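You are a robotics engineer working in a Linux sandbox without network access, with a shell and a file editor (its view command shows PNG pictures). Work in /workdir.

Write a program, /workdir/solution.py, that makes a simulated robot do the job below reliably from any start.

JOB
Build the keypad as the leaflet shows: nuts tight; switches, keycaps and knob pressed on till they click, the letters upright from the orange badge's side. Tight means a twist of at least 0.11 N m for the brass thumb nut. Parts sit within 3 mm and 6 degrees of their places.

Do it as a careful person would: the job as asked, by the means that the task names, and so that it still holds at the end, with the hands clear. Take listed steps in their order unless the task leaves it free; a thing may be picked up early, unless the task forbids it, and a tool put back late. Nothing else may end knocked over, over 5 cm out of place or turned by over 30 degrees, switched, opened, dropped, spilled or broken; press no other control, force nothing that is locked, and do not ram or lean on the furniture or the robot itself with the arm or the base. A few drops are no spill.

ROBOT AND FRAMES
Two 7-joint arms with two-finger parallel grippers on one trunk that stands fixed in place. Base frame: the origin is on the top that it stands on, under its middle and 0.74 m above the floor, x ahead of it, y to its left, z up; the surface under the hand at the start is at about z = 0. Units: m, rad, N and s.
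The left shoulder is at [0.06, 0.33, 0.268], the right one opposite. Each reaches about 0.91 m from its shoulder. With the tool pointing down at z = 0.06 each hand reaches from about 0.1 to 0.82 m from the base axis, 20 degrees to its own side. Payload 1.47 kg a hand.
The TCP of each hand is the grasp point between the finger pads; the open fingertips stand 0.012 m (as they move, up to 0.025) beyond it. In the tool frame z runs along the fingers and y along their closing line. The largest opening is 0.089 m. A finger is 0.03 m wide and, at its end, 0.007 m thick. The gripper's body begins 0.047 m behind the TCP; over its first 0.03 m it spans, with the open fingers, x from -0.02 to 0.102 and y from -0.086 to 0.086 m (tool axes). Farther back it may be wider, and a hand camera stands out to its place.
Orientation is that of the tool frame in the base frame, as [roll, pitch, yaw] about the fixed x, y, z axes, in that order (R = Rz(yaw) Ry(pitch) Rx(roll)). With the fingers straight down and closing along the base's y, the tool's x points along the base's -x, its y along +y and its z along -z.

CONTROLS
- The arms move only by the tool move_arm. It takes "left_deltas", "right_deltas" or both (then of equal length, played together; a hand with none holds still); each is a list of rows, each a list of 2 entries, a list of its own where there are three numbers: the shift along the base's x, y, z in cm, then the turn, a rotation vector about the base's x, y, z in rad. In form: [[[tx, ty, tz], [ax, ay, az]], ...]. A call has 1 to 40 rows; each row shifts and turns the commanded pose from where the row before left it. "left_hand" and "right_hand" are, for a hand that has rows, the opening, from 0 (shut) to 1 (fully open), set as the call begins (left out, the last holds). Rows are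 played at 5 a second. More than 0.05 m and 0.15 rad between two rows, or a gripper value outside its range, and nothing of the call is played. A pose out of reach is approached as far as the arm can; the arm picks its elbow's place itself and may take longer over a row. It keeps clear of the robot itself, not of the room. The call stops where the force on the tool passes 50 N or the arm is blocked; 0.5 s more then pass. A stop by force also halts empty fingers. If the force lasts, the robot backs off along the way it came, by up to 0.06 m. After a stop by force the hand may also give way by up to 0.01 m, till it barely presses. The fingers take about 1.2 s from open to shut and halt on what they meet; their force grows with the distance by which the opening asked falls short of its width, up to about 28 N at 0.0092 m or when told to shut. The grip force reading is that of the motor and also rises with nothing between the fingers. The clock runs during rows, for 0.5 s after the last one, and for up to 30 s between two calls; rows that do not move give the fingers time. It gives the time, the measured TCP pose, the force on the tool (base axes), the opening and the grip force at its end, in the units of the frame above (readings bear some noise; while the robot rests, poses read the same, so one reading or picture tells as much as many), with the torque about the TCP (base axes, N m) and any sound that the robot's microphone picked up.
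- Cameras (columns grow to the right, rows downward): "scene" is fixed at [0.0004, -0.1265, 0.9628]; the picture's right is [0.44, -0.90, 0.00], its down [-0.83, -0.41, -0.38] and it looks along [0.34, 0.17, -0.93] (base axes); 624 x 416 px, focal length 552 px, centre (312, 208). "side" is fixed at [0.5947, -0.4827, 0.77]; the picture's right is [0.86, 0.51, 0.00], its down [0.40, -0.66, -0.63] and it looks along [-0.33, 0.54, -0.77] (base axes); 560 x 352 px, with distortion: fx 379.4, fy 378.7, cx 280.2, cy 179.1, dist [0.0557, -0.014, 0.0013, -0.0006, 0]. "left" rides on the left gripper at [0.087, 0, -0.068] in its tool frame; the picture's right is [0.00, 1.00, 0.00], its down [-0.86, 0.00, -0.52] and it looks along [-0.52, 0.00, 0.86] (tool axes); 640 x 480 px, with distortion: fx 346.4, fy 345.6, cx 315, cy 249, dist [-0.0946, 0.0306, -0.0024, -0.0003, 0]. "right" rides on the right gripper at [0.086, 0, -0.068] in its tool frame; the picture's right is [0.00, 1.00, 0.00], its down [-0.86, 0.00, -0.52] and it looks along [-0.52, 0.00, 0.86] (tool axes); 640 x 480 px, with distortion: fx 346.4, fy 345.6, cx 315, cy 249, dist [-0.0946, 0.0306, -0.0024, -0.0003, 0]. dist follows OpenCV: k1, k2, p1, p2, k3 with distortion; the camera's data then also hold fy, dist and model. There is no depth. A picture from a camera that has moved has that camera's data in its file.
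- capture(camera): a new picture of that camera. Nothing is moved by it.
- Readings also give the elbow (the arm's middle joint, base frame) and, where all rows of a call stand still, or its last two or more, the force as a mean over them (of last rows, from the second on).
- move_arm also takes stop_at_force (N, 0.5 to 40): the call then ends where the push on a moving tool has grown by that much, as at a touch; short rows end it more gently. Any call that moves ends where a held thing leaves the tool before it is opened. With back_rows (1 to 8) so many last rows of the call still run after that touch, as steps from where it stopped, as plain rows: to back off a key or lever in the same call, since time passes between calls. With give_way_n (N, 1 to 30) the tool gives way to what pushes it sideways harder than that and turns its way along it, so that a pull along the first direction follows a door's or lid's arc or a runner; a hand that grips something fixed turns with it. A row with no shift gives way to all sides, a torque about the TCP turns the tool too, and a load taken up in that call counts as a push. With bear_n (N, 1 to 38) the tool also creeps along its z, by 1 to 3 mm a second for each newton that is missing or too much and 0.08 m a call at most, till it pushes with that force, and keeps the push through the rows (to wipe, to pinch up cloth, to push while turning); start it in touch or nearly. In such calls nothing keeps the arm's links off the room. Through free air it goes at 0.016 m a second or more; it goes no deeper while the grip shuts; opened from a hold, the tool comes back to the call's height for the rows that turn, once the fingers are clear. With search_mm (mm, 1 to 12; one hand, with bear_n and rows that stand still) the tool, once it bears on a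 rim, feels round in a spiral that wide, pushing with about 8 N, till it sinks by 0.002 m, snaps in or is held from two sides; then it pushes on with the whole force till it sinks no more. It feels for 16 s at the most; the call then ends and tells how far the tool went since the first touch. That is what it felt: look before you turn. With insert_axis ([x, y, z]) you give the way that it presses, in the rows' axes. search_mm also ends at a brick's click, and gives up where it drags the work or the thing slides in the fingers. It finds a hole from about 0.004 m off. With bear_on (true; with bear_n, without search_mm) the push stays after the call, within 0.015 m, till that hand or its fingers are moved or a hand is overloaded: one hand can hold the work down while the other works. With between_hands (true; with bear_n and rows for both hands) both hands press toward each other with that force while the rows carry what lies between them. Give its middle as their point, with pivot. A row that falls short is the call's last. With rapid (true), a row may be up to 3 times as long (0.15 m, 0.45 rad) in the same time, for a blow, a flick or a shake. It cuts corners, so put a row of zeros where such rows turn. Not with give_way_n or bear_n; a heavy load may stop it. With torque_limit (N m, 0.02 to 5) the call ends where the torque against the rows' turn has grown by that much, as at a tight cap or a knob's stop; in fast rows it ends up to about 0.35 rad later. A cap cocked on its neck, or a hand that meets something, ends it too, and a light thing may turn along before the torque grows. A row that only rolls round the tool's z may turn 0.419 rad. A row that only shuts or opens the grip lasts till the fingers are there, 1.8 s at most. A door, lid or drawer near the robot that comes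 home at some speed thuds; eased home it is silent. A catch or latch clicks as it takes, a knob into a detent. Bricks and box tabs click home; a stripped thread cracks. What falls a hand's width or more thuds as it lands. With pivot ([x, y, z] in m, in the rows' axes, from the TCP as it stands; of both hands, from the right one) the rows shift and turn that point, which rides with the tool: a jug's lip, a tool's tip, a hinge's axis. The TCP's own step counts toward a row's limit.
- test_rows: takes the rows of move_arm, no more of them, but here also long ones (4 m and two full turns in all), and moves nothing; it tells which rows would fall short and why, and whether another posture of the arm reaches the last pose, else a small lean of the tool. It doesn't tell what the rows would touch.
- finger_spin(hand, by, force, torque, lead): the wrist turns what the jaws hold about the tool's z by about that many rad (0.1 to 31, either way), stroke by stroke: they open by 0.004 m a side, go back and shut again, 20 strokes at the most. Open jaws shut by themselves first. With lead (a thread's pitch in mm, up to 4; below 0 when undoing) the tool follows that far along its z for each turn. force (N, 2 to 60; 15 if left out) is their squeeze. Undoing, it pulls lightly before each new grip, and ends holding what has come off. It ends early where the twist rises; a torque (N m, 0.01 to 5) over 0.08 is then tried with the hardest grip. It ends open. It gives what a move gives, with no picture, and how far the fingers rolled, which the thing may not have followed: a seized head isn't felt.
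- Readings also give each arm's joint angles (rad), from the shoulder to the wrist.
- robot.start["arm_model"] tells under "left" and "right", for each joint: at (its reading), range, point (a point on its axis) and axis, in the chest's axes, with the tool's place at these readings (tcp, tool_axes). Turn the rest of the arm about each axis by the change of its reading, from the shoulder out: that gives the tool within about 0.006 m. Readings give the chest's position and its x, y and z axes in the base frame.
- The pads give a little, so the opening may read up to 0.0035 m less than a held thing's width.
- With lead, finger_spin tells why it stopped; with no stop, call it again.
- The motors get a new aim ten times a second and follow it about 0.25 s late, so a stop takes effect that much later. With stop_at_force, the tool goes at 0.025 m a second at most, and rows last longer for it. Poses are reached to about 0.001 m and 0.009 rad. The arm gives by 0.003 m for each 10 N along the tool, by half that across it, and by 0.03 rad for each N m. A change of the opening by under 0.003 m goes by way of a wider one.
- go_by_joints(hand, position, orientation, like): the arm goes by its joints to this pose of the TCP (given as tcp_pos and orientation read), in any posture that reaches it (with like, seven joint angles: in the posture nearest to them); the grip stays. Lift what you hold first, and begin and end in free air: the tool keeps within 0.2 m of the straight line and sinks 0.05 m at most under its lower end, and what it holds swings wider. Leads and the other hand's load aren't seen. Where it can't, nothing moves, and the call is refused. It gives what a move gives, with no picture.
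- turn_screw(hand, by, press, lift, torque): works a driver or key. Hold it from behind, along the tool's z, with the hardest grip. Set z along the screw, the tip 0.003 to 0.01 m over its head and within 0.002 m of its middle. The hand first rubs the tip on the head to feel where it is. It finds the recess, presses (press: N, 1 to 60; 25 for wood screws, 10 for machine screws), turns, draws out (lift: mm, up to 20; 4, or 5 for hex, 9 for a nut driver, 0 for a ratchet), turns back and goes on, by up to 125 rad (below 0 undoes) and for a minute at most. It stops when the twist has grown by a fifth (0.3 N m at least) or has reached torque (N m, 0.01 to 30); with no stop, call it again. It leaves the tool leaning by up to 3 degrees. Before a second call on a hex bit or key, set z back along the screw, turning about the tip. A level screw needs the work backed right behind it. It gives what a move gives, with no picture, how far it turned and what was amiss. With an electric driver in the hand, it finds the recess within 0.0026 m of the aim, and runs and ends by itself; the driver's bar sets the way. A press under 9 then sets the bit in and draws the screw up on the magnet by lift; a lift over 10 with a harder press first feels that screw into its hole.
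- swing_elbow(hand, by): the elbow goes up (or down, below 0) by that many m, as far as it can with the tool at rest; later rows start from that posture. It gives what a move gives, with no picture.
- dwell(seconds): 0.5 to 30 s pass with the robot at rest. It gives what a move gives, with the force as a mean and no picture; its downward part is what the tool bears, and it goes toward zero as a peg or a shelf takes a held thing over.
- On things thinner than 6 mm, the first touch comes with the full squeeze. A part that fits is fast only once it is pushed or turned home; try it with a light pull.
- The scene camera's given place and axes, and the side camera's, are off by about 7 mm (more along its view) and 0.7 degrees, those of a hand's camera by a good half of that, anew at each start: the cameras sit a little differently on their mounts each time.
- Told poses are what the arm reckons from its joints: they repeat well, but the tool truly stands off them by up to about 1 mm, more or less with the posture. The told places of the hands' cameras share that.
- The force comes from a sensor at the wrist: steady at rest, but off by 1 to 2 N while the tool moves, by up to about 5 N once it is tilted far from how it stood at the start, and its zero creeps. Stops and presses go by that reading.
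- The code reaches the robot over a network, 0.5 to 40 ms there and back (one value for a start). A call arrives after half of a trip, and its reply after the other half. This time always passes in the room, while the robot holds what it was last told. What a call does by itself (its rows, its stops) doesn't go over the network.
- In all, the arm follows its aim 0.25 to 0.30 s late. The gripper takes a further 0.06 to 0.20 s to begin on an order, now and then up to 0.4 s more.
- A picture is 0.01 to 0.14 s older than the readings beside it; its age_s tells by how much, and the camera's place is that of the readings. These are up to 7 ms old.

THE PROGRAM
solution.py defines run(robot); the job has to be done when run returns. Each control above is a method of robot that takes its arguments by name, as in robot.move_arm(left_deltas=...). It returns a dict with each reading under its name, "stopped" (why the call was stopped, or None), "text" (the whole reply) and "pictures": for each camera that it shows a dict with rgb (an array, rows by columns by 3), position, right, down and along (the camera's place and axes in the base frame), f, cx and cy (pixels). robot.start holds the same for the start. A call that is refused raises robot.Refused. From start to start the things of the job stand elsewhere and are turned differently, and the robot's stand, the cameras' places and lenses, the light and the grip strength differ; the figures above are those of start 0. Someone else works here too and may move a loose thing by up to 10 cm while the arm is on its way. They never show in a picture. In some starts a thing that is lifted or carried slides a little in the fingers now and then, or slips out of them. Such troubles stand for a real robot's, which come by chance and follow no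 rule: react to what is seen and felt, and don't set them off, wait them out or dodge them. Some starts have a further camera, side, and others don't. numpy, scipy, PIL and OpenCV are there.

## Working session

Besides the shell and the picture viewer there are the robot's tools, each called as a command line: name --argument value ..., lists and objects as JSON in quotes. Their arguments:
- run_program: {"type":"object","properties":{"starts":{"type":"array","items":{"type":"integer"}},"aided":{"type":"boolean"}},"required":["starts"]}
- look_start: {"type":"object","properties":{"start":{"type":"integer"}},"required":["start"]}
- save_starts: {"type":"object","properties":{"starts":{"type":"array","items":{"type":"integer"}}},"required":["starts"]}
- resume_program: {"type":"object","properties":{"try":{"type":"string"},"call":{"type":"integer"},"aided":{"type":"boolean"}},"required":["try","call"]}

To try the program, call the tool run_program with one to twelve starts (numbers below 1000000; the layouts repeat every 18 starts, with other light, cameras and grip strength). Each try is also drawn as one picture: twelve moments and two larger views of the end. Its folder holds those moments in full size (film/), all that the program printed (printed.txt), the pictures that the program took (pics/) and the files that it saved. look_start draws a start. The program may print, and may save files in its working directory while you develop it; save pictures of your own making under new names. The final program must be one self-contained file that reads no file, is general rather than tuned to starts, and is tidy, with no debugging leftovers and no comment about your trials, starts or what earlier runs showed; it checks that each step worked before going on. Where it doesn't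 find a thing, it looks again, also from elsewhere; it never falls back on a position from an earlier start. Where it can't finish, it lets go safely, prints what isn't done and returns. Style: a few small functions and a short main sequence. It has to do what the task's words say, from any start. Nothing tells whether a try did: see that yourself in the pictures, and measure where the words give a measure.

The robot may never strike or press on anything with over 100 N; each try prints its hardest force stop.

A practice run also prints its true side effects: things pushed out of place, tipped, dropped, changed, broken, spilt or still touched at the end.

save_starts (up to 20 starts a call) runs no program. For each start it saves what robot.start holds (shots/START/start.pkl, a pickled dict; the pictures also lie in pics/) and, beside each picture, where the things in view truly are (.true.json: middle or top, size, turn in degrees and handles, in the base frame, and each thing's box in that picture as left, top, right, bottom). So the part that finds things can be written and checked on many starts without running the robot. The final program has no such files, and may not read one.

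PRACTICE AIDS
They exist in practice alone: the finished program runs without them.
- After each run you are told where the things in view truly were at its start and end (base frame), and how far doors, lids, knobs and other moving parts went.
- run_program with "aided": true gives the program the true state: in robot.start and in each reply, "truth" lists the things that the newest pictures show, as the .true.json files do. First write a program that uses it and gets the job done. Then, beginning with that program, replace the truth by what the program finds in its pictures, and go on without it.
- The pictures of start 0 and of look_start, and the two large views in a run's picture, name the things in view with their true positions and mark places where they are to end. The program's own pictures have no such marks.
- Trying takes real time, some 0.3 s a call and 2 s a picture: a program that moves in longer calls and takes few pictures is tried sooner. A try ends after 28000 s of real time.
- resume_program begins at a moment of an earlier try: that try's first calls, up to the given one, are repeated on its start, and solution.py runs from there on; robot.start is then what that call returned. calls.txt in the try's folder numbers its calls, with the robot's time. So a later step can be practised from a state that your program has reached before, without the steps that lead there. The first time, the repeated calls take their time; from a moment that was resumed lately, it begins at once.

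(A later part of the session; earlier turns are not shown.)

```bash
cd /workdir; cat dev/p5_arm.py dev/p6_grasp.py
```

```text
# ------------------------------------------------------------------ arms

class Arm:
    """The kinematics of one arm, for a whole stack of postures at once."""

    def __init__(self, start, side):
        model, chest = start['arm_model'][side], np.array(start['chest position'])
        self.at, self.range = np.array(model['at']), np.array(model['range'])
        self.points, self.axes = model['point'] + chest, unit(np.array(model['axis']))
        self.tool = with_axes(model['tcp'] + chest, model['tool_axes'])

    def place(self, q):
        """The tool's pose, a point on each joint's axis and that axis."""
        T, points, axes = np.tile(np.eye(4), (len(q), 1, 1)), [], []
        for point, axis, angle in zip(self.points, self.axes, (q - self.at).T):
            points.append(apply(T, point))
            axes.append(T[:, :3, :3] @ axis)
            T = T @ pose(point) @ about(axis, angle) @ pose(-point)
        return T @ self.tool, np.stack(points, 1), np.stack(axes, 1)

    def solve(self, T, swivel=0.0):
        """Postures with the elbow up for these tool poses, and how far each is from a joint's limit."""
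        out = T[:, :3, 3] - 0.2 * T[:, :3, 2] - self.points[0]
        q = np.tile([0, 0, swivel, 2.0, 0, 1.14, 0], (len(T), 1))
        q[:, 0] = self.axes[0, 2] * np.arctan2(out[:, 1], out[:, 0])
        now, _, axes = self.place(q)
        q[:, 6] = np.arctan2((np.cross(now[:, :3, 0], T[:, :3, 0]) * axes[:, 6]).sum(1), (now * T)[:, :3, 0].sum(1))
        for _ in range(14):
            now, points, axes = self.place(q)
            error = np.c_[T[:, :3, 3] - now[:, :3, 3], 0.3 * turn_between(now, T)]
            J = np.concatenate([np.cross(axes, now[:, None, :3, 3] - points), 0.3 * axes], 2)
            J[:, 2] = 0
            step = (J @ np.linalg.solve(J.swapaxes(1, 2) @ J + 1e-4 * np.eye(6), error[..., None]))[..., 0]
            q = q + step / np.maximum(1, np.abs(step).max(1, keepdims=True) / 0.5)
        q[:, [0, 4, 6]] = (q[:, [0, 4, 6]] + np.pi) % (2 * np.pi) - np.pi
        spare = np.minimum(q - self.range[:, 0], self.range[:, 1] - q).min(1)
        return q, np.where(norm(error, axis=1) < MM, spare, -1)

    def balls(self, q):
        """Balls over the elbow, the forearm and the wrist."""
        points = self.place(q)[1]
        forearm = points[:, 3:4] + np.linspace(0, 1, 5)[:, None] * (points[:, 5:6] - points[:, 3:4])
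        return balls(forearm, [0.105, 0.08, 0.065, 0.06, 0.06])


# Where the camera is meant to sit on the hand, the joints' margin, the least height for travel, the fingers' play.
MOUNT = with_axes([86.6 * MM, 0, -67.7 * MM], [[0, 1, 0], [-0.856, 0, -0.517], [-0.517, 0, 0.856]])
SPARE, HEADROOM, PLAY = 0.025, 32 * MM, 7 * MM

# Places in free air by way of which the left hand may travel; the right hand mirrors them.
VIAS = [(0.3, 0.17, 0.2), (0.28, 0.32, 0.3), (0.23, 0.08, 0.15)]


def hand_pose(at, yaw=0.0, lean=0.0):
    """Fingers down; at yaw 0 the camera is on the robot's side, and a lean above 0 raises it."""
    return pose(at) @ about(Z, yaw) @ DOWN @ about(Y, lean)


def backed(T, length=20 * MM):
    return T @ along(Z, -length)


def hover(T):
    """Where the hand waits before it closes in on a pose."""
    return along(Z, 22 * MM) @ backed(T, 28 * MM)


class Hand:
    """One arm with its gripper and camera. Its load sits at the pose 'hold' in the tool frame."""

    def __init__(self, robot, side, room):
        self.robot, self.side, self.room, self.arm = robot, side, room, Arm(robot.start, side)
        self.sign = 1 if side == 'left' else -1
        self.rests = hand_pose([0.27, 0.4 * self.sign, 0.46], turns(8))
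        self.reply, self.mount, self.cast, self.other, self.parked = robot.start, MOUNT, 0.0, None, True
        self.aim, self.load, self.hold, self.empty_width = self.tool, None, None, 0.0
        self.clicked, self.shunned = False, []

    def read(self, name):
        return np.array(self.reply[f'{self.side}_{name}'])

    @property
    def tool(self):
        return pose(self.read('tcp_pos'), Rotation.from_euler('xyz', self.read('orientation')).as_rotvec())

    @property
    def width(self):
        return float(self.read('width'))

    @property
    def stopped(self):
        return self.reply['stopped'] or ''

    def call(self, control, goal=None, **arguments):
        """Works one of the robot's controls, and heeds what is heard and whether the load is lost.
        Tells whether the hand got to its goal."""
        self.reply = control(**arguments)
        arrived = goal is not None and not self.stopped and 'out of reach' not in self.reply['text']
        self.aim = goal if arrived else self.tool
        for sound in re.findall('snap|click|pop', ' '.join(re.findall('heard.*', self.reply['text']))):
            self.clicked = sound != 'pop'
        if self.load and ('left the tool' in self.stopped or self.width < self.empty_width):
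            lost, self.load, self.room.surveyed = self.load, None, False
            if lost.kind in LONG:
                lost.pose, lost.sure = self.tool @ self.hold, False
                self.room.things.append(lost)
            raise Trouble(f'the {lost.kind} has slipped out of the fingers')
        return arrived

    def picture(self):
        return self.robot.capture(camera=self.side)['pictures'][self.side]

    def look(self):
        return View(self.picture(), self.tool, self.mount, self.width, self.cast)

    def line(self, *stops, step=25 * MM, opening=None, **options):
        """Moves straight from pose to pose. Tells whether it got to the last."""
        rows = []
        for start, stop in zip((self.aim, *stops), stops):
            shift, turn = stop[:3, 3] - start[:3, 3], turn_between(start, stop)
            count = int(np.clip(np.ceil(max(norm(shift) / step, norm(turn) / 0.14)), 1, 40 // len(stops)))
            rows += [[(100 * shift / count).tolist(), (turn / count).tolist()]] * count
        if opening is not None:
            options[self.side + '_hand'] = float(np.clip(opening / OPEN, 0, 1))
        return self.call(self.robot.move_arm, None if 'search_mm' in options else stops[-1], **{self.side + '_deltas': rows}, **options)

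    def grip(self, opening):
        self.line(self.aim, opening=opening)

    def advance(self, length, force, step=1 * MM):
        """Moves along the fingers, or back, till that force is met. Tells whether it went all the way."""
        return self.line(self.aim @ along(Z, length), step=step, stop_at_force=force)

    def withdraw(self):
        """Draws back. A load that turns out to be stuck is left where it was."""
        start = self.aim
        self.line(backed(start), hover(start), step=10 * MM, stop_at_force=18 if self.load and self.load.kind == 'base' else 7)
        if self.load and self.stopped:
            self.line(start, step=3 * MM, stop_at_force=15)
            self.release()
            raise Trouble('the part is stuck')

    def settle(self, T, span):
        """Comes down to the pose, over again till the play of the joints is made up for across that span."""
        aim = T
        for _ in range(3):
            self.line(backed(aim, 8 * MM), aim, step=5 * MM)
            miss, turn = T[:3, 3] - self.tool[:3, 3], turn_between(self.tool, T)
            if norm(miss[:2]) + span * abs(turn[2]) < 0.35 * MM:
                break
            aim = pose(aim[:3, 3] + 0.7 * miss, 0.7 * turn) @ pose(-aim[:3, 3]) @ aim

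    def release(self):
        """Lets go of the load and draws back."""
        self.grip(min(self.width + PLAY, OPEN))
        self.load.pose = self.tool @ self.hold
        self.room.things.append(self.load)
        self.load = None
        self.withdraw()

    @cached_property
    def barred(self):
        """Stretches along the columns and the parked other arm, and how far the robot keeps this hand from each."""
        tool, joints, _ = self.other.arm.place(self.other.arm.solve(self.other.rests[:1])[0])
        shoulder, elbow, wrist = joints[0, [0, 3, 5]]
        return [*((top * [1, 1, 0.175], top, 78 * MM) for top in (self.arm.points[0], shoulder)),
                (shoulder, elbow, 143 * MM), (elbow, wrist, 110 * MM), (wrist, tool[0, :3, 3], 110 * MM)]

    def keeps_off(self, T, own):
        """For each pose, whether these balls of the hand stay as far from the robot itself as the robot insists."""
        points = apply(T, own[..., :3])
        return np.all([from_line(points, a, b) > reach + 0.7 * own[..., 3] for a, b, reach in self.barred], (0, -1))

    def reach(self, T):
        return norm((T[..., :3, 3] - self.arm.points[0])[..., :2], axis=-1)

    def strain(self, T):
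        """A cost for reaching far, where the arm is less exact, and for poses like those that did not work."""
        likeness = (1 - norm(T[:, :3, 3] - other[:3, 3], axis=1) / 0.06 - norm(turn_between(other, T), axis=1) / 0.6
                    for other in self.shunned)
        return 3 * np.maximum(self.reach(T) - 0.45, 0) + sum(3 * np.maximum(like, 0) for like in likeness)

    def arm_room(self, q):
        return self.room.clearance(self.arm.balls(q), self.room.all('columns'))

    def margins(self, q):
        """For each posture, the room to spare in travel: about the hand with its load, about the arm, and underneath."""
        own = hand_balls(round(self.width, 3))
        if self.load:
            own = np.vstack([own, balls(apply(self.hold, self.load.shape.skin), 0)])
        points = apply(self.arm.place(q)[0], own[:, :3])
        hand = self.room.clearance(balls(points, np.maximum(own[:, 3], 10 * MM)))
        return np.c_[hand, self.arm_room(q), points[..., 2].min(-1) - HEADROOM]

    def way_to(self, goal):
        """The postures on the shortest way to the goal that keeps clear of the room and, if it can, of the robot."""
        start, own = self.read('joint angles'), hand_balls(round(self.width, 3))
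        least = np.minimum(self.margins(start[None]) - MM, 0)
        middle, ways = (start + goal) / 2, [[]]
        for via in self.arm.solve(hand_pose(np.multiply(VIAS, [1, self.sign, 1]), np.pi))[0]:
            ways += [[np.r_[(middle + share * (via - middle))[:6], roll]]
                     for share in (0.3, 1) for roll in (middle[6], start[6], goal[6])]
            ways += [[np.r_[via[:6], start[6]], np.r_[via[:6], goal[6]]]]
        for wary, way in product((True, False), ways):
            q = np.vstack([np.linspace(a, b, int(np.abs(b - a).max() / 0.05) + 3) for a, b in zip([start, *way], [*way, goal])])
            q = q[np.minimum(np.abs(q - start).max(1), np.abs(q - goal).max(1)) > 0.05]
            if not len(q) or ((self.margins(q) > least).all() and (not wary or self.keeps_off(self.arm.place(q)[0], own).all())):
                return [*way, goal]
        return []

    def travel(self, T):
        """Goes through free air to the pose. Tells whether a way was found."""
        if not self.other.parked:
            self.other.park()
        way = self.way_to(self.arm.solve(T[None])[0][0])
        for posture in way:
            stop = T if posture is way[-1] else self.arm.place(posture[None])[0][0]
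            try:
                self.parked = False
                self.call(self.robot.go_by_joints, stop, hand=self.side, position=stop[:3, 3].tolist(), like=posture.tolist(),
                          orientation=Rotation.from_matrix(stop[:3, :3]).as_euler('xyz').tolist())
            except self.robot.Refused:
                self.shunned.append(T)
                return False
            if self.stopped:
                raise Trouble(f'the {self.side} arm was stopped: {self.stopped}')
        return bool(way)

    def choices(self, poses, costs):
        """A few of the cheapest poses at which the hand can stand, as (cost, index)."""
        q, spare = self.arm.solve(poses)
        costs = costs + self.strain(poses) + 0.1 * norm(q - self.read('joint angles'), axis=1)
        good = np.argsort(costs)
        good = good[((spare > SPARE) & self.keeps_off(poses, hand_balls(round(self.width, 3))))[good]]
        return [(costs[i], i) for i in good[(self.margins(q[good]) > 0).all(1)][:10]] if len(good) else []

    def go(self, poses, costs=0.0):
        """Travels to the best of the poses that can be reached."""
        if not any(self.travel(poses[i]) for _, i in self.choices(poses, costs)):
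            raise Trouble(f'the {self.side} arm finds no way to where it is needed')

    def park(self):
        self.go(self.rests)
        self.parked = True

    def crowding(self, poses, shut, loose, part=None, gone=()):
        """A cost for closing in on each pose and drawing back, with the fingers loose and shut on the part,
        once some things are gone: low where there is room, endless where there is none."""
        q, spare = self.arm.solve(np.vstack([poses, hover(poses)]))
        reached = np.minimum(spare - SPARE, self.arm_room(q)).reshape(2, -1).min(0) > 0
        costs = np.where(reached, self.strain(hover(poses)), np.inf)
        for widths, ignore in ((loose, gone), (shut, [*gone, part])):
            good = np.flatnonzero(costs < np.inf)
            if len(good):
                own = np.array([hand_balls(width) for width in np.broadcast_to(widths, costs.shape)[good].round(3)])[:, None]
                path = np.concatenate([backed(poses[good, None], np.array([0, 2, 4, 10, 20]) * MM), hover(poses[good, None])], 1)
                gaps = self.room.clearance(balls(apply(path, own[..., :3]), own[..., 3]), ignore, within=5 * MM) / MM
                free = (gaps[:, 0] > -0.8) & (gaps[:, 1:].min(1) > 0.8) & (widths is shut or self.keeps_off(path, own).all(1))
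                costs[good] += np.where(free, np.maximum(3 - gaps[:, 2:].min(1), 0) / 3, np.inf)
        return costs

    def options(self, poses, shut, loose, costs, part=None):
        """A few of the cheapest poses on which the hand can close in, as (cost, index)."""
        shut, loose, costs = np.broadcast_arrays(shut, loose, costs + 0.1 * norm(turn_between(self.aim, poses), axis=1))
        order, found = np.argsort(costs)[:np.isfinite(costs).sum()][:4000], []
        for batch in np.split(order, range(100, len(order), 100)):
            if len(batch) and not (len(found) > 5 and costs[batch[0]] > min(found)[0] - 0.2):
                total = costs[batch] + self.crowding(poses[batch], shut[batch], loose[batch], part)
                found += [option for option in zip(total, batch) if option[0] < np.inf]
        return sorted(found)[:8]

    def approach(self, poses, costs):
        """Carries the load to just short of the best of the poses, and gives its index."""
        for _, i in self.options(poses, self.width, self.width + PLAY, costs):
            if self.travel(hover(poses[i])):
                return i
        raise Trouble(f'the {self.side} hand finds no room where it is needed')

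    def calibrate(self):
        """Learns from pictures of its own fingers over the table where the camera sits and what cast it has."""
        shots = []
        for opening in (22 * MM, 50 * MM, OPEN):
            self.grip(opening)
            shots.append((self.picture(), self.width))
        mount, share = fit_mount(shots, MOUNT)
        if share < 0.2:
            raise Trouble(f'the {self.side} camera does not show the fingers well')
        self.mount, self.cast = mount, colour_cast(shots[-1][0]['rgb'])


# ------------------------------------------------------------------ choosing grasps

# The grasps from which a part can go straight to its seat, the best first: the width between the pads, the place
# along the part, and how far above its underside the fingertips end. And how many ways round it fits.
SPREAD = (0, -12, 12, -25, 25)
GRIPS = {
    'base': [(51.4, x, 2) for x in SPREAD],
    'foam': [(42, x, tips) for tips in (-1.5, 0.3) for x in SPREAD],
    'circuit': [(42, x, -2) for x in SPREAD] + [(12, SHAFT[0] + x, 2.2) for x in (0, -6, 6)],
    'plate': [(42, x, 0.5) for x in SPREAD],
    'nut': [(17.7, 0, 3.5)],
    'switch': [(14.5, x, 5.4) for x in (0, -3.5, 3.5)],
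    **{colour: [(18.2, x, 2) for x in (0, -4, 4)] for colour in CAPS},
    'knob': [(20, 0, 5)],
}
SYMMETRY = {'nut': 12, 'switch': 4, 'knob': 12}
LEANS = np.arange(-35, 56, 5) * DEG

# The middle of the work, and the least reach for spinning a nut: any nearer, the elbow swings out to the wall.
MIDDLE, SPINNING = [0.3, 0], 0.26


def spins(kind):
    return about(Z, turns(SYMMETRY.get(kind, 1)))


def upright_holds(kind):
    """The kind's listed grasps as poses of the part in the tool frame, with widths and costs."""
    width, x, tips = np.repeat(GRIPS[kind], 2, axis=0).T * MM
    tools = pose(np.c_[x, 0 * x, tips + tip_reach(width)]) @ DOWN @ about(Z, np.arange(len(x)) * np.pi)
    return inv(tools), width, np.arange(len(x)) // 2 * 0.1


def leaning_holds(kind):
    """The listed grasps, also with the hand leaning on a corner of its fingertips."""
    holds, widths, costs = upright_holds(kind)
    lean = np.array([0, -15, 15, -25, 25, 35])[:, None] * DEG
    tips = along(Z, tip_reach(widths) - 3 * MM)
    holds = along(X, -13.3 * MM * np.sign(lean)) @ tips @ about(Y, -lean) @ inv(tips) @ holds
    return holds.reshape(-1, 4, 4), np.tile(widths, len(lean)), (costs + 3 * np.abs(lean)).ravel()


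def release_height(hold, width):
    """How far above its seat a part is let go, so that the fingertips stay above what it is laid on."""
    return np.maximum(tip_reach(width) - hold[..., 2, 3] + 0.5 * MM, 0)


def seating_grasps(hands, part, seat):
    """Tool poses that take the part so that it can go to the seat, with holds, widths, openings and each hand's costs."""
    holds, widths, costs = upright_holds(part.kind)
    ways = spins(part.kind)[:, None] @ inv(holds)
    holds, widths = np.tile(holds, (len(ways), 1, 1)), np.tile(widths, len(ways))
    at_seat = along(Z, release_height(holds, widths)) @ seat @ ways.reshape(-1, 4, 4)
    costs = [costs + hand.crowding(at_seat, widths, widths + PLAY).reshape(len(ways), -1).min(0)
             + (np.inf if part.kind == 'nut' and hand.reach(seat) < SPINNING else 0) for hand in hands]
    return part.pose @ ways.reshape(-1, 4, 4), holds, widths, widths + PLAY, np.tile(costs, len(ways))


def landings(shape, holds, width):
    """For each hold and each lean of the hand: the cost of setting the part down so, and the TCP's height then."""
    ups = hand_pose([0, 0, 0], 0, LEANS)[:, 2, :3]
    corners = apply(holds, shape.hull.corners)
    part = np.stack([(corners @ up).min(-1) for up in ups], -1)
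    fingers = (np.array([(x, 0, tip_reach(width) - 3 * MM) for x in (-13.3 * MM, 13.3 * MM)]) @ ups.T).min(0) - 4 * MM
    heights = -np.minimum(part, fingers)
    tilts = np.arccos(np.clip(holds[..., :3, 2] @ ups.T, -1, 1))
    return tilts / (25 * DEG) + ((part + heights) / (5 * MM)) ** 2 + 0.3 * np.abs(LEANS), heights


def shifting_grasps(hands, part, wide):
    """Tool poses that take the part, however it lies, so that it can be set down as upright as may be.
    Wide open fingers need more room, but may go nearer to the robot's columns."""
    if part.kind in LONG:
        holds, widths, costs = leaning_holds(part.kind)
        return part.pose @ inv(holds), holds, widths, np.maximum(widths + PLAY, wide * OPEN), [costs] * len(hands)
    shape, width, sides = part.shape, GRIPS[part.kind][0][0] * MM, SYMMETRY.get(part.kind, 4)
    skews = np.array([0, -15, 15, -30, 30] if sides == 4 else [0]) * DEG
    side, skew, lean, shift, depth = grid(turns(sides), skews, LEANS[::2], np.array([0, -5, 5, -10, 10, -14, 14]) * MM,
                                          np.arange(-5, 6, 2.5) * MM).T
    lying = part.pose @ pose(shape.middle) @ about(Z, side)
    across = lying[:, :3, 1]
    tools = hand_pose(part.centre, np.arctan2(-across[:, 0], across[:, 1]) + skew, lean)
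    swing = np.cross(across, tools[:, :3, 1])  # how the part turns as the fingers shut on it
    tools = tools @ pose(np.c_[shift, 0 * shift, depth - tip_reach(width)])
    holds = inv(tools) @ pose(part.centre, swing) @ pose(-part.centre) @ lying @ pose(-shape.middle)
    cheek = np.vstack(list(shape.speckles(600).values()))[:, :3]
    cheek = apply(holds, cheek[cheek[:, 1] > shape.half[1] - 0.7 * MM])
    covered = np.mean((np.abs(cheek[..., 0]) < 14 * MM) & (cheek[..., 2] < tip_reach(width) - 1 * MM), 1)
    tips = apply(tools, np.array([(x, 0, tip_reach(width) - 3 * MM) for x in (-13.3 * MM, 13.3 * MM)]))[..., 2].min(1) - 3 * MM
    good = (covered > 0.06) & (norm(swing, axis=1) < 0.6) & (tips > apply(part.pose, shape.hull.corners)[:, 2].min())
    tools, holds, swing = tools[good], holds[good], norm(swing[good], axis=1)
    costs = 0.3 / covered[good] + 3 * swing + 0.3 * np.abs(lean[good]) + landings(shape, holds, width)[0].min(1)
    return tools, holds, np.full(len(tools), width), np.maximum(width * (1 + 0.7 * swing) + PLAY, wide * OPEN), [costs] * len(hands)


def building_site(room):
    """A flat place for the base near the middle, with as few parts in its way as may be."""
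    spots = grid(np.arange(0.24, 0.345, 0.01), np.arange(-0.1, 0.105, 0.01), [0])
    spots[:, 2] = room.ground(spots)
    sites = [Thing('site', pose(spot, np.pi / 2 * Z)) for spot in spots]
    spare = room.leeway(spots[:, None] + np.outer(np.linspace(-80, 80, 33), Y) * MM, room.but(*room.all(*KIT))).min(1)
    costs = [len(room.litter(site)) for site in sites] + 99 * (spare < 45 * MM) + 10 * norm(spots[:, :2] - MIDDLE, axis=1)
    return sites[costs.argmin()]


def resting_places(hand, sites):
    """Tool poses that set the load down on flat and empty ground, but not on these sites, with their costs."""
    shape, room = hand.load.shape, hand.room
    costs, heights = landings(shape, hand.hold, hand.width)
    spots = grid(np.arange(0.17, 0.44, 0.01), np.arange(-0.33, 0.335, 0.01), [0])
    spots[:, 2] = room.ground(spots)
    leans = np.argsort(costs)[:3 if hand.load.kind in SMALL else 1]
    tools = hand_pose(np.outer(heights[leans], Z), turns(12)[:, None], LEANS[leans])
    tools[..., :2, 3] = -apply(tools @ hand.hold, shape.middle)[..., :2]
    spine = apply(tools @ hand.hold, shape.middle + np.outer(np.linspace(-1, 1, 7), X) * (shape.half[0] - 0.6 * shape.half[1]))
    spine = spots[:, None, None, None] + spine
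    spare = room.leeway(spine, [*room.things, *sites]).min(-1) - shape.half[1]
    away = norm(spine[..., :2] - MIDDLE, axis=-1).max(-1)
    costs = costs[leans] + np.maximum(35 * MM - spare, 0) / (15 * MM) + (30 if hand.load.kind == 'base' else 5) * away
    good = np.nonzero((spare > 6 * MM) & (spine[..., 0].min(-1) > 0.16))
    return pose(spots[good[0]]) @ tools[good[1:]], costs[good]
```

```bash
cd /workdir; cat dev/p2_view.py dev/p4_find.py
```

```text
# ---------------------------------------------------------------- pictures

# Each paint's log brightness, warmth and greenness, and how far these may be off.
PAINTS = {
    'mat': [(4.55, -0.38, 0.075), (0.7, 0.15, 0.06)], 'wood': [(4.85, 0.61, 0.1), (0.7, 0.16, 0.06)],
    'red': [(4.35, 1.15, -0.4), (1, 0.65, 0.3)], 'green': [(4.35, -0.2, 0.68), (0.9, 0.5, 0.45)],
    'yellow': [(4.55, 1.65, 0.6), (0.9, 0.7, 0.35)], 'blue': [(4.4, -0.95, -0.01), (0.9, 0.45, 0.1)],
    'white': [(5.3, 0.13, 0.045), (0.85, 0.22, 0.07)], 'black': [(3.3, 0.1, 0.07), (0.8, 0.9, 0.15)],
    'brass': [(4.7, 0.95, 0.28), (1.2, 0.55, 0.13)], 'steel': [(5.2, 0.13, 0.045), (1, 0.22, 0.07)],
    'foam': [(4.1, 0.08, 0.03), (0.45, 0.2, 0.07)], 'purple': [(4.8, -0.22, -0.35), (0.8, 0.3, 0.2)],
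    'orange': [(4.7, 1.4, 0.1), (1.2, 0.6, 0.22)], 'mustard': [(4.3, 1.45, 0.55), (1.3, 0.8, 0.38)],
    'paper': [(5.2, 0.15, 0.05), (0.9, 0.3, 0.1)],
}
GROUNDS = np.float32([PAINTS['mat'][0], PAINTS['wood'][0]])


def sample(image, uv, how=cv2.INTER_LINEAR):
    """The image's values at pixel places of any shape."""
    flat = np.asarray(uv, np.float32).reshape(-1, 2)
    block = np.resize(flat, (len(flat) // 512 + 1, 512, 2))
    values = cv2.remap(image, block, None, how, borderMode=cv2.BORDER_REPLICATE)
    return values.reshape(-1, *image.shape[2:])[:len(flat)].reshape(*np.shape(uv)[:-1], *image.shape[2:])


def tones_of(rgb):
    """Log brightness, warmth and greenness."""
    return np.log(rgb + np.float32(6)) @ np.float32([[1 / 3, 1, -0.5], [1 / 3, 0, 1], [1 / 3, -1, -0.5]])


def colour_cast(rgb):
    """The shift of the tones at which the picture shows the most of both the mat and the wood."""
    casts = np.float32(grid([0], np.arange(-0.7, 0.7, 0.05), np.arange(-0.2, 0.2, 0.025)))
    off = tones_of(rgb[::10, ::10]).reshape(-1, 1, 1, 3) - GROUNDS[:, None] - casts
    return casts[(np.abs(off) < (1.2, 0.1, 0.04)).all(-1).sum(0).prod(0).argmax()]


def even_tones(rgb, cast):
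    """The tones with the light evened out by way of the mat and the wood in view, from a guess at the cast."""
    tones = tones_of(rgb)
    off = tones[::4, ::4] - GROUNDS[:, None, None]
    for gate in ((1, 0.25, 0.08), (1, 0.15, 0.06), (1.3, 0.14, 0.05)):
        weight = np.exp(-(np.square(np.square((off - cast) / gate))).sum(3, keepdims=True)) + 1e-9
        cast = (off * weight).sum((0, 1, 2)) / weight.sum()
    light = np.concatenate([off * weight, weight], 3).sum(0)
    light = cv2.GaussianBlur(light, (0, 0), 3) + 0.05 * cv2.GaussianBlur(light, (0, 0), 12) + 0.005 * light.mean((0, 1))
    return tones - cv2.resize(np.float32(light[..., :3] / light[..., 3:]), rgb.shape[1::-1])


class View:
    """A hand camera's picture, with the pose of the tool that carried the camera."""

    def __init__(self, picture, tool, mount, width, cast=0.0):
        self.rgb, self.cast = picture['rgb'].astype(np.float32), cast
        self.focal = np.array([picture['f'], picture.get('fy', picture['f'])])
        self.centre = np.array([picture['cx'], picture['cy']])
        self.dist = np.array(picture.get('dist', np.zeros(5)))
        self.camera = tool @ mount
        self.eye = self.camera[:3, 3]
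        self.fingers = [Thing('finger', tool @ F, shape) for F in finger_poses(width) for shape in (FINGER, LINKAGE)]
        self.unexplained, self.maps = None, {}

    @cached_property
    def likeness(self):
        """For each paint, how well each pixel matches it, from 0 to 100."""
        tones = cv2.split(even_tones(self.rgb, self.cast))
        misses = {paint: sum(cv2.pow((tone - middle) / half, 6) for tone, middle, half in zip(tones, *box))
                  for paint, box in PAINTS.items()}
        misses['brass'] = np.where(self.rgb[..., 0] > 242, np.minimum(misses['brass'], 0.6), misses['brass'])  # glare
        return {paint: np.int8(100 / (1 + miss)) for paint, miss in misses.items()}

    def explain(self, things):
        """From now on, what these things and the fingers account for is no evidence of anything else."""
        solids = [(solid.paint, apply(thing.pose, solid.skin)) for thing in self.fingers + things for solid in thing.shape.solids]
        masks = {}
        for paint, points in sorted(solids, key=lambda solid: solid[1][:, 2].max()):
            uv = self.project(points[(points - self.eye) @ self.camera[:3, 2] > 0.02])
            if paint != 'wood' and self.shows(uv, -40).any():
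                outline = cv2.convexHull(uv.round().astype(np.int32))
                for under in masks.values() if paint in ('foam', 'green', 'purple') else ():
                    cv2.fillConvexPoly(under, outline, 0)
                paint = 'green' if paint == 'hole' else paint  # the circuit board shows through the plate
                cv2.fillConvexPoly(masks.setdefault(paint, np.zeros(self.rgb.shape[:2], np.uint8)), outline, 1)
        self.unexplained, self.maps = np.ones(self.rgb.shape[:2], bool), {}
        self.unexplained[[0, -1]] = self.unexplained[:, [0, -1]] = False
        for paint, mask in masks.items():
            theirs = True if paint in ('robot', 'paper') else self.likeness[paint] > 15
            self.unexplained &= ~(theirs & (cv2.dilate(mask, np.ones((7, 7))) > 0))

    def pixels(self, points):
        """The flat index of the pixel where each point shows; of one on the border, if it lies outside."""
        u, v = np.moveaxis(self.project(points) + 0.5, -1, 0).astype(np.int32)
        height, width = self.rgb.shape[:2]
        return v.clip(0, height - 1) * width + u.clip(0, width - 1)

    def evidence(self, paint, pixels):
        """How much these pixels speak for the paint (up to 1) or against it (down to -1)."""
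        if paint not in self.maps:
            match = self.likeness[paint] / np.float32(100)
            ground = np.maximum(self.likeness['mat'], self.likeness['wood'] * (paint != 'wood')) / np.float32(100)
            self.maps[paint] = np.int8(100 * self.unexplained * (match * (1 - 0.7 * ground) - (1 - match) * (0.4 + 0.6 * ground)))
        return self.maps[paint].take(pixels) / np.float32(100)

    def project(self, points):
        q = (points - self.eye.astype(points.dtype)) @ self.camera[:3, :3].astype(points.dtype)
        x, y = (np.clip(q[..., k] / np.maximum(q[..., 2], 1e-3), -1.6, 1.6) for k in (0, 1))
        k1, k2, p1, p2, k3 = self.dist.tolist()
        r2 = x * x + y * y
        gain = 1 + r2 * (k1 + r2 * (k2 + r2 * k3))
        return np.stack([x * gain + 2 * p1 * x * y + p2 * (r2 + 2 * x * x),
                         y * gain + p1 * (r2 + 2 * y * y) + 2 * p2 * x * y], -1) * self.focal + self.centre

    def shows(self, uv, border=5):
        return ((uv > border) & (uv < np.array(self.rgb.shape[1::-1]) - 1 - border)).all(-1)

    def edge_points(self, shape, T, blockers=()):
        """The shape's visible edge points in its own frame, with their pixels and normals there."""
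        eye = apply(inv(T), self.eye)
        found = np.vstack([solid.edges(eye) for solid in shape.solids])
        found = found[self.shows(self.project(apply(T, found[:, :3])))]
        found = found[~shape.hides(eye, found[:, :3], -0.02 * MM)]
        for thing in blockers:
            local = inv(thing.pose)
            found = found[~thing.shape.hides(apply(local, self.eye), apply(local @ T, found[:, :3]), 0.7 * MM)]
        uv = self.project(apply(T, found[:, :3]))
        run = unit(self.project(apply(T, found[:, :3] + 0.1 * MM * found[:, 3:])) - uv)
        return found[:, :3], uv, np.c_[run[:, 1], -run[:, 0]]

    def nearest_edges(self, uv, normal, radius):
        """The shift along each normal to the picture's edge there, and how clear that edge is, from 0 to 1."""
        steps = np.arange(-radius - 1, radius + 1.1, 0.5)
        line = uv[:, None] + steps[:, None] * normal[:, None]
        across = np.c_[-normal[:, 1], normal[:, 0]][:, None]
        profile = sum(sample(self.rgb, line + k * across, cv2.INTER_CUBIC) for k in (-1, 0, 1)) / 3
        slope = norm(profile[:, 2:] - profile[:, :-2], axis=2) / np.sqrt(profile.mean((1, 2)) / 80 + 0.1)[:, None]
        shift, height = best_peak(slope, np.sqrt(slope) * np.exp(-(steps[1:-1] / radius) ** 2))
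        return shift, np.clip(height / 12, 0, 1) ** 2

    def finger_edges(self, finger, uv, normal, radius):
        """The same for the outline of a finger, where the picture steps from dark to bright."""
        mask = np.zeros(self.rgb.shape[:2], np.float32)
        for solid in FINGER.solids:
            cv2.fillConvexPoly(mask, cv2.convexHull(self.project(apply(finger, solid.corners)).round().astype(np.int32)), 1)
        outward = np.trunc(1.1 * (sample(mask, uv - 2.5 * normal) - sample(mask, uv + 2.5 * normal)))
        steps = np.arange(-radius - 3, radius + 3.1, 0.5)
        grey = sample(self.rgb, uv[:, None] + steps[:, None] * (outward[:, None] * normal)[:, None], cv2.INTER_CUBIC).mean(2)
        inside, outside, rise = grey[:, :-12], grey[:, 12:], grey[:, 7:-5] - grey[:, 5:-7]
        shift, height = best_peak(rise, rise / (inside + 20) * (outside > 1.5 * inside + 8))
        return outward * shift, 1.0 * (height > 5)


def best_peak(curves, merit):
    """For curves sampled each half pixel about a middle: the place and height of the peak with the most merit."""
    before, peak, after = curves[:, :-2], curves[:, 1:-1], curves[:, 2:]
    merit = merit[:, 1:-1] * (peak >= before) * (peak > after)
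    best = np.arange(len(curves)), merit.argmax(1)
    fraction = 0.5 * (before - after)[best] / np.minimum((before - 2 * peak + after)[best], -1e-6)
    return (best[1] - merit.shape[1] // 2 + np.clip(fraction, -1, 1)) / 2, peak[best] * (merit[best] > 0)


def edge_rates(view, frame, points, uv, normal):
    """How far the edge points shift along their normals for a small motion of the frame on which they ride."""
    rate = np.stack([((view.project(apply(frame, points + 1e-5 * e)) - uv) * normal).sum(1) / 1e-5 for e in (X, Y, Z)], 1)
    return np.c_[rate, np.cross(points, rate)]


def robust_step(rows, radius, slack, moved):
    """The motion that best explains rows of (rates, shifts, weights), held back by the slack about the first guess,
    and the share of the edges that agree with it."""
    J, shift, weight = (np.concatenate(column) for column in zip(*rows))
    stiffness, step = 1 / np.square(slack), np.zeros(6)
    for scale in (1.0, 0.6, 0.4, 0.3, 0.25, 0.25):
        w = weight / (1 + ((shift - J @ step) / (scale * radius)) ** 2) ** 2 / (0.5 * radius) ** 2
        step = np.linalg.solve(J.T @ (J * w[:, None]) + np.diag(stiffness), J.T @ (w * shift) - stiffness * moved)
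    return step, np.sum(weight * (np.abs(shift - J @ step) < 0.9)) / max(len(shift), 40)


def fit_edges(views, shape, T, slack, blockers=(), radii=(7, 5, 4, 3, 2, 2)):
    """Refines a pose on the pictures' edges. Gives it and the share of its edges that were found."""
    moved, share = np.zeros(6), 0.0
    for radius in radii:
        rows = []
        for view in views:
            points, uv, normal = view.edge_points(shape, T, [*view.fingers, *blockers])
            rows.append((edge_rates(view, T, points, uv, normal), *view.nearest_edges(uv, normal, radius)))
        change, share = robust_step(rows, radius, slack, moved)
        T, moved = T @ pose(change[:3], change[3:]), moved + change
    return T, share


def fit_mount(shots, mount):
    """Finds where the camera truly sits on the hand, from its fingers in shots of (picture, opening).
    Gives the mount and the share of the fingers' edges that were found."""
    moved, share = np.zeros(6), 0.0
    for radius in (30, 24, 18, 12, 8, 5, 3, 2, 2, 2):
        rows = []
        for picture, width in shots:
            view = View(picture, pose(), mount, width)
            for finger in finger_poses(width):
                points, uv, normal = view.edge_points(FINGER, finger)
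                rates = -edge_rates(view, mount, apply(inv(mount) @ finger, points), uv, normal)
                rows.append((rates, *view.finger_edges(finger, uv, normal, radius)))
        change, share = robust_step(rows, radius, [4 * MM] * 3 + [0.005] * 3, moved)
        mount, moved = mount @ pose(change[:3], change[3:]), moved + change
    return mount, share


# ------------------------------------------------------------------ finding things

# The parts of the kit and how many there are of each.
STRIPS = ['foam', 'circuit', 'plate']
LONG, SMALL = ['base', *STRIPS], ['nut', 'switch', *CAPS, 'knob']
KIT = {**dict.fromkeys(LONG + SMALL, 1), 'nut': 2, 'switch': 5}

# Each keycap's legend, its width in mm, and whether it is paler (1) or darker (-1) than the cap.
LEGENDS = {'red': ('ESC', 11.6, 1), 'green': ('GO', 8.6, 1), 'yellow': ('ON', 8.2, -1), 'blue': ('UP', 7.8, 1),
           'white': ('RUN', 11.6, -1)}


@lru_cache(None)
def lettering(kind):
    """A picture of the keycap's legend, with 4 pixels to the mm."""
    word, width, ink = LEGENDS[kind]
    page = cv2.putText(np.zeros((160, 400), np.uint8), word, (20, 120), cv2.FONT_HERSHEY_SIMPLEX, 4, 255, 16)
    x, y, w, h = cv2.boundingRect(page)
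    half = round(width * 2)
    letters = cv2.resize(np.float32(page[y:y + h, x:x + w]), (2 * half, 18), interpolation=cv2.INTER_AREA)
    return ink * cv2.GaussianBlur(np.pad(letters, ((5, 5), (25 - half, 25 - half))), (0, 0), 1.2)


def read_legend(views, kind, T, trust=0.0):
    """The keycap's pose, turned so that its legend reads best, and how well it does; about 0 is middling."""
    face = (grid(15.5 - np.arange(32), np.arange(54) - 26.5, [48])[:, [1, 0, 2]] * MM / 4).reshape(32, 54, 3)
    poses, matches = T @ about(Z, turns(4)), np.array([trust, 0, 0, 0])
    views = [view for view in views if unit(view.eye - T[:3, 3]) @ T[:3, 2] > 0.3]
    for k, turned in enumerate(poses):
        for view in views:
            patch = sample(view.rgb, view.project(apply(turned, face))).mean(2)
            matches[k] += (cv2.matchTemplate(patch, lettering(kind), cv2.TM_CCOEFF_NORMED).max() - 0.55) / len(views)
    return poses[matches.argmax()], matches.max()


def colour_score(views, shape, poses, count):
    """How well the pictures show the shape's paints where it would be at each of the poses; about 1 at best."""
    speckles, poses, total = shape.speckles(count), np.float32(poses), 0
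    eyes = apply(inv(poses), np.float32([view.eye for view in views])) - np.float32(shape.middle)
    far = norm(eyes, axis=-1, keepdims=True)
    eyes *= far.reshape(-1, len(views), 1).mean(0) ** 2 / far ** 3
    for paint, rows in speckles.items():
        points = apply(poses, rows[:, :3])
        for k, view in enumerate(views):
            facing = np.maximum(eyes[..., k, :] @ rows[:, 3:].T, 0)
            total += (facing * view.evidence(paint, view.pixels(points))).sum(-1)
    return total * 4 / sum(map(len, speckles.values())) / len(views)


def climb(views, shape, poses, stride, count):
    """Improves the poses on the colour score, by steps up to the stride along and about their axes.
    Gives those that did best, the best first, with their scores."""
    middle, poses = pose(shape.middle), poses.reshape(-1, 4, 4)
    moving = np.diag(stride)[np.flatnonzero(stride)]
    for scale in np.geomspace(1, 0.15, 9):
        steps = scale * np.vstack([np.zeros(6), moving, -moving])
        scores = colour_score(views, shape, poses[:, None] @ middle @ pose(steps[:, :3], steps[:, 3:]) @ inv(middle), count)
        up, down = np.split(scores[:, 1:] - scores[:, :1], 2, axis=1)
        step = (up - down) / (np.maximum(-2 * (up + down), np.abs(up - down)) + 1e-3) @ moving * scale
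        poses = poses @ middle @ pose(step[:, :3], step[:, 3:]) @ inv(middle)
        poses = poses[np.argsort(-scores.max(1))[:max(6, int(0.7 * len(poses)))]]
    scores = colour_score(views, shape, poses, count)
    return poses[np.argsort(-scores)], np.sort(scores)[::-1]


def rough_poses(views, shape, point, count):
    """Poses of a small part near the point, an upright one first, with their colour scores."""
    centred = pose(-shape.middle)
    upright = pose(point + grid([-3, 3], [-3, 3], [0]) * MM)[:, None] @ about(Z, np.array([0, 30, 60]) * DEG)
    tumbled = about(Z, turns(8))[:, None, None] @ about(X, np.array([35, 90, 130, 180]) * DEG)[:, None] @ about(Z, [0, 45 * DEG])
    first, scores = climb(views, shape, upright @ centred, [4 * MM] * 3 + [0, 0, 0.3], count)
    others, more = climb(views, shape, pose(apply(first[0], shape.middle)) @ tumbled @ centred, [2.5 * MM] * 3 + [0.3] * 3, count)
    return np.vstack([first[:1], others]), np.r_[scores[0], more - 0.08]


def locate(views, part, blockers=()):
    """The part's pose near where it is thought to be, however it lies, and the share of its edges that were found."""
    shape, found = part.shape, []
    if part.kind in LONG:
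        guesses = part.pose @ pose(grid([-8, 8], [-4, 4], [0]) * MM)
        flat = climb(views, shape, level(guesses), [6 * MM, 5 * MM, 4 * MM, 0, 0, 0.05], 1200)[0][0]
        free = climb(views, shape, guesses, [6 * MM, 5 * MM, 4 * MM, 0.12, 0.04, 0.05], 1200)[0][0]
        guesses, over, count = np.array([flat, free, part.pose]), about(Z, np.pi), 1200
    else:
        guesses, count = rough_poses(views, shape, part.centre, 250)[0][:5], 250
        over = pose(shape.middle) @ about(X, np.pi) @ pose(-shape.middle)
    for T in [*guesses, *guesses @ over]:
        upright = tilt(T) < 1e-4
        T, share = fit_edges(views, shape, T, [2 * MM] * 3 + [0.004 if upright else 0.2] * 2 + [0.2], blockers)
        T, match = read_legend(views, part.kind, T) if part.kind in CAPS else (T, 0)
        merit = share + 0.5 * match + 0.3 * colour_score(views, shape, T[None], count)[0]
        found.append((merit + upright * (0.02 if part.kind in LONG else 0.08), T, share))
    return max(found, key=lambda fit: fit[0])[1:]


class Plan:
    """The table from above, pieced together from pictures."""

    def __init__(self, views, room):
        tops = [room.ground(TABLE)] + [part.covers(TABLE) * (part.centre[2] + 5 * MM) for part in room.all(*LONG)]
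        self.points = TABLE + np.multiply.outer(np.max(tops, 0) + 9 * MM, Z)
        self.views, self.pixels = views, [view.pixels(np.float32(self.points)) for view in views]
        self.weights = [np.float32(unit(view.eye - self.points)[..., 2] ** 6) for view in views]
        self.explain(room.things)

    def explain(self, things):
        for view in self.views:
            view.explain(things)

    def evidence(self, paints):
        total, shown = 0, 0.03
        for view, pixels, weight in zip(self.views, self.pixels, self.weights):
            total += weight * np.max([view.evidence(paint, pixels) for paint in paints], 0)
            shown += weight * view.unexplained.take(pixels)
        return total / shown

    def patches(self, paints, half, yaws, count):
        """Poses of the rectangles of that half size which stand out most in these paints, with their merits."""
        evidence, rim = self.evidence(paints), 8 * MM
        cells = np.arange(-int((norm(half) + rim) / CELL) - 1, int((norm(half) + rim) / CELL) + 2)
        offsets = grid(cells, cells, [0]).reshape(len(cells), len(cells), 3) * CELL
        merit, best = np.full(evidence.shape, -9.0), np.zeros(evidence.shape)
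        for yaw in yaws:
            out = (np.abs(apply(about(Z, -yaw), offsets))[..., :2] - half).max(-1)
            inside, around = out < 0, (out > 2 * MM) & (out < rim)
            found = cv2.filter2D(evidence, -1, np.float32(inside / inside.sum() - 0.6 * around / around.sum()))
            merit, best = np.maximum(merit, found), np.where(found > merit, yaw, best)
        while merit.max() > 0.35 and count:
            cell, count = np.unravel_index(merit.argmax(), merit.shape), count - 1
            yield pose(self.points[cell], best[cell] * Z), merit.max()
            merit[norm(self.points - self.points[cell], axis=2) < 1.5 * half.min()] = -9

    def heaps(self):
        """Bodies that cover the heaps of cloth."""
        for paint in ('red', 'orange', 'mustard', 'green'):
            mask = cv2.morphologyEx(np.uint8(cv2.blur(self.evidence([paint]), (5, 5)) > 0.2), cv2.MORPH_OPEN, np.ones((15, 15)))
            count, labels = cv2.connectedComponents(mask)
            for k in range(1, count):
                foot = TABLE[labels == k]
                yield Thing('cloth', pose(), Shape(Solid(paint, foot, foot + 20 * MM * Z, 0.6 * foot + 0.4 * foot.mean(0) + 70 * MM * Z)))

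    def nearest(self, point):
        """The four pictures that show the point best."""
        shown = [view for view in self.views if view.shows(view.project(point), 12)] or self.views
        return sorted(shown, key=lambda view: norm(view.eye - point) - view.unexplained.take(view.pixels(point)))[:4]


def find_furniture(views, room):
    """Finds the wooden board and the leaflet behind it."""
    shape = SHAPES['board']
    for board, _ in Plan(views, room).patches(['wood'], shape.half[:2], np.arange(-102, -77, 3) * DEG, 1):
        board = climb(views, shape, board @ along(Z, -9 * MM), [4 * MM, 4 * MM, 0, 0, 0, 0.02], 3000)[0][0]
        board = fit_edges(views, Shape(shape.solids[0]), board, [3 * MM, 3 * MM, 1e-5, 1e-4, 1e-4, 0.02])[0]
        guesses = board @ pose(grid(np.linspace(-0.16, 0.16, 9), [0.145, 0.185], [0]))
        leaflet = climb(views, SHAPES['leaflet'], guesses, [20 * MM, 20 * MM, 0, 0, 0, 0.08], 2000)[0][0]
        room.things += [Thing('board', board), Thing('leaflet', leaflet)]


def find_long_parts(plan, room, known):
    """Finds the base and the loose strips, where they stand out or where they were known to be."""
    for kind in (kind for kind in LONG if kind not in room.fitted and not room.all(kind)):
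        guesses = [part for part in known if part.kind == kind]
        shape = guesses[0].shape if guesses else SHAPES[kind]
        paints = [SHAPES[layer].solids[0].paint for layer in LONG if layer == kind or (kind == 'base' and layer in room.fitted)]
        guesses += [Thing(kind, T @ along(Z, -5 * MM), shape) for T, _ in plan.patches(paints, shape.half[:2], turns(72)[:36], 1)]
        fits = [(*locate(plan.nearest(part.centre), part), part) for part in guesses]
        if fits:
            T, _, part = max(fits, key=lambda fit: fit[1])
            part.pose = T
            room.things.append(part)
            plan.explain(room.things)


def find_small_parts(plan, room):
    """Finds as many of each small part as are still loose, the likeliest first."""
    missing, suspects = {kind: KIT[kind] - room.fitted.count(kind) for kind in SMALL}, []
    labels = [Thing('label', board.pose @ pose([231 * MM, -112 * MM, 0])) for board in room.all('board')]
    for kind in filter(missing.get, SMALL):
        for T, merit in plan.patches(list(SHAPES[kind].speckles(80)), np.full(2, 8 * MM), [0.0], 14):
            poses, scores = rough_poses(plan.nearest(T[:3, 3]), SHAPES[kind], T[:3, 3], 80)
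            part = Thing(kind, poses[scores.argmax()])
            doubts = sum(other.kind == kind and norm(other.centre - part.centre) < 10 * MM for other in room.mistakes)
            doubts += sum(label.covers(part.centre) for label in labels)  # the board's label looks like a switch
            suspects.append((scores.max() * merit * 0.6 ** doubts, part))
    for score, part in sorted(suspects, key=lambda suspect: -suspect[0]):
        if missing[part.kind] and score > 0.15 and all(norm(part.centre - other.centre) > 10 * MM for other in room.all(*SMALL)):
            room.things.append(part)
            missing[part.kind] -= 1


def map_table(views, room):
    """Finds all that lies on the table anew; once the base is known for sure, only the loose things."""
    known = room.all(*LONG)
    if any(base.sure for base in room.all('base')):
        room.things = room.all('stand', 'columns', 'board', 'leaflet', 'base')
    else:
        room.things = room.all('stand', 'columns')
        find_furniture(views, room)
    plan = Plan(views, room)
    find_long_parts(plan, room, known)
    room.things += plan.heaps()
    find_small_parts(Plan(views, room), room)
```

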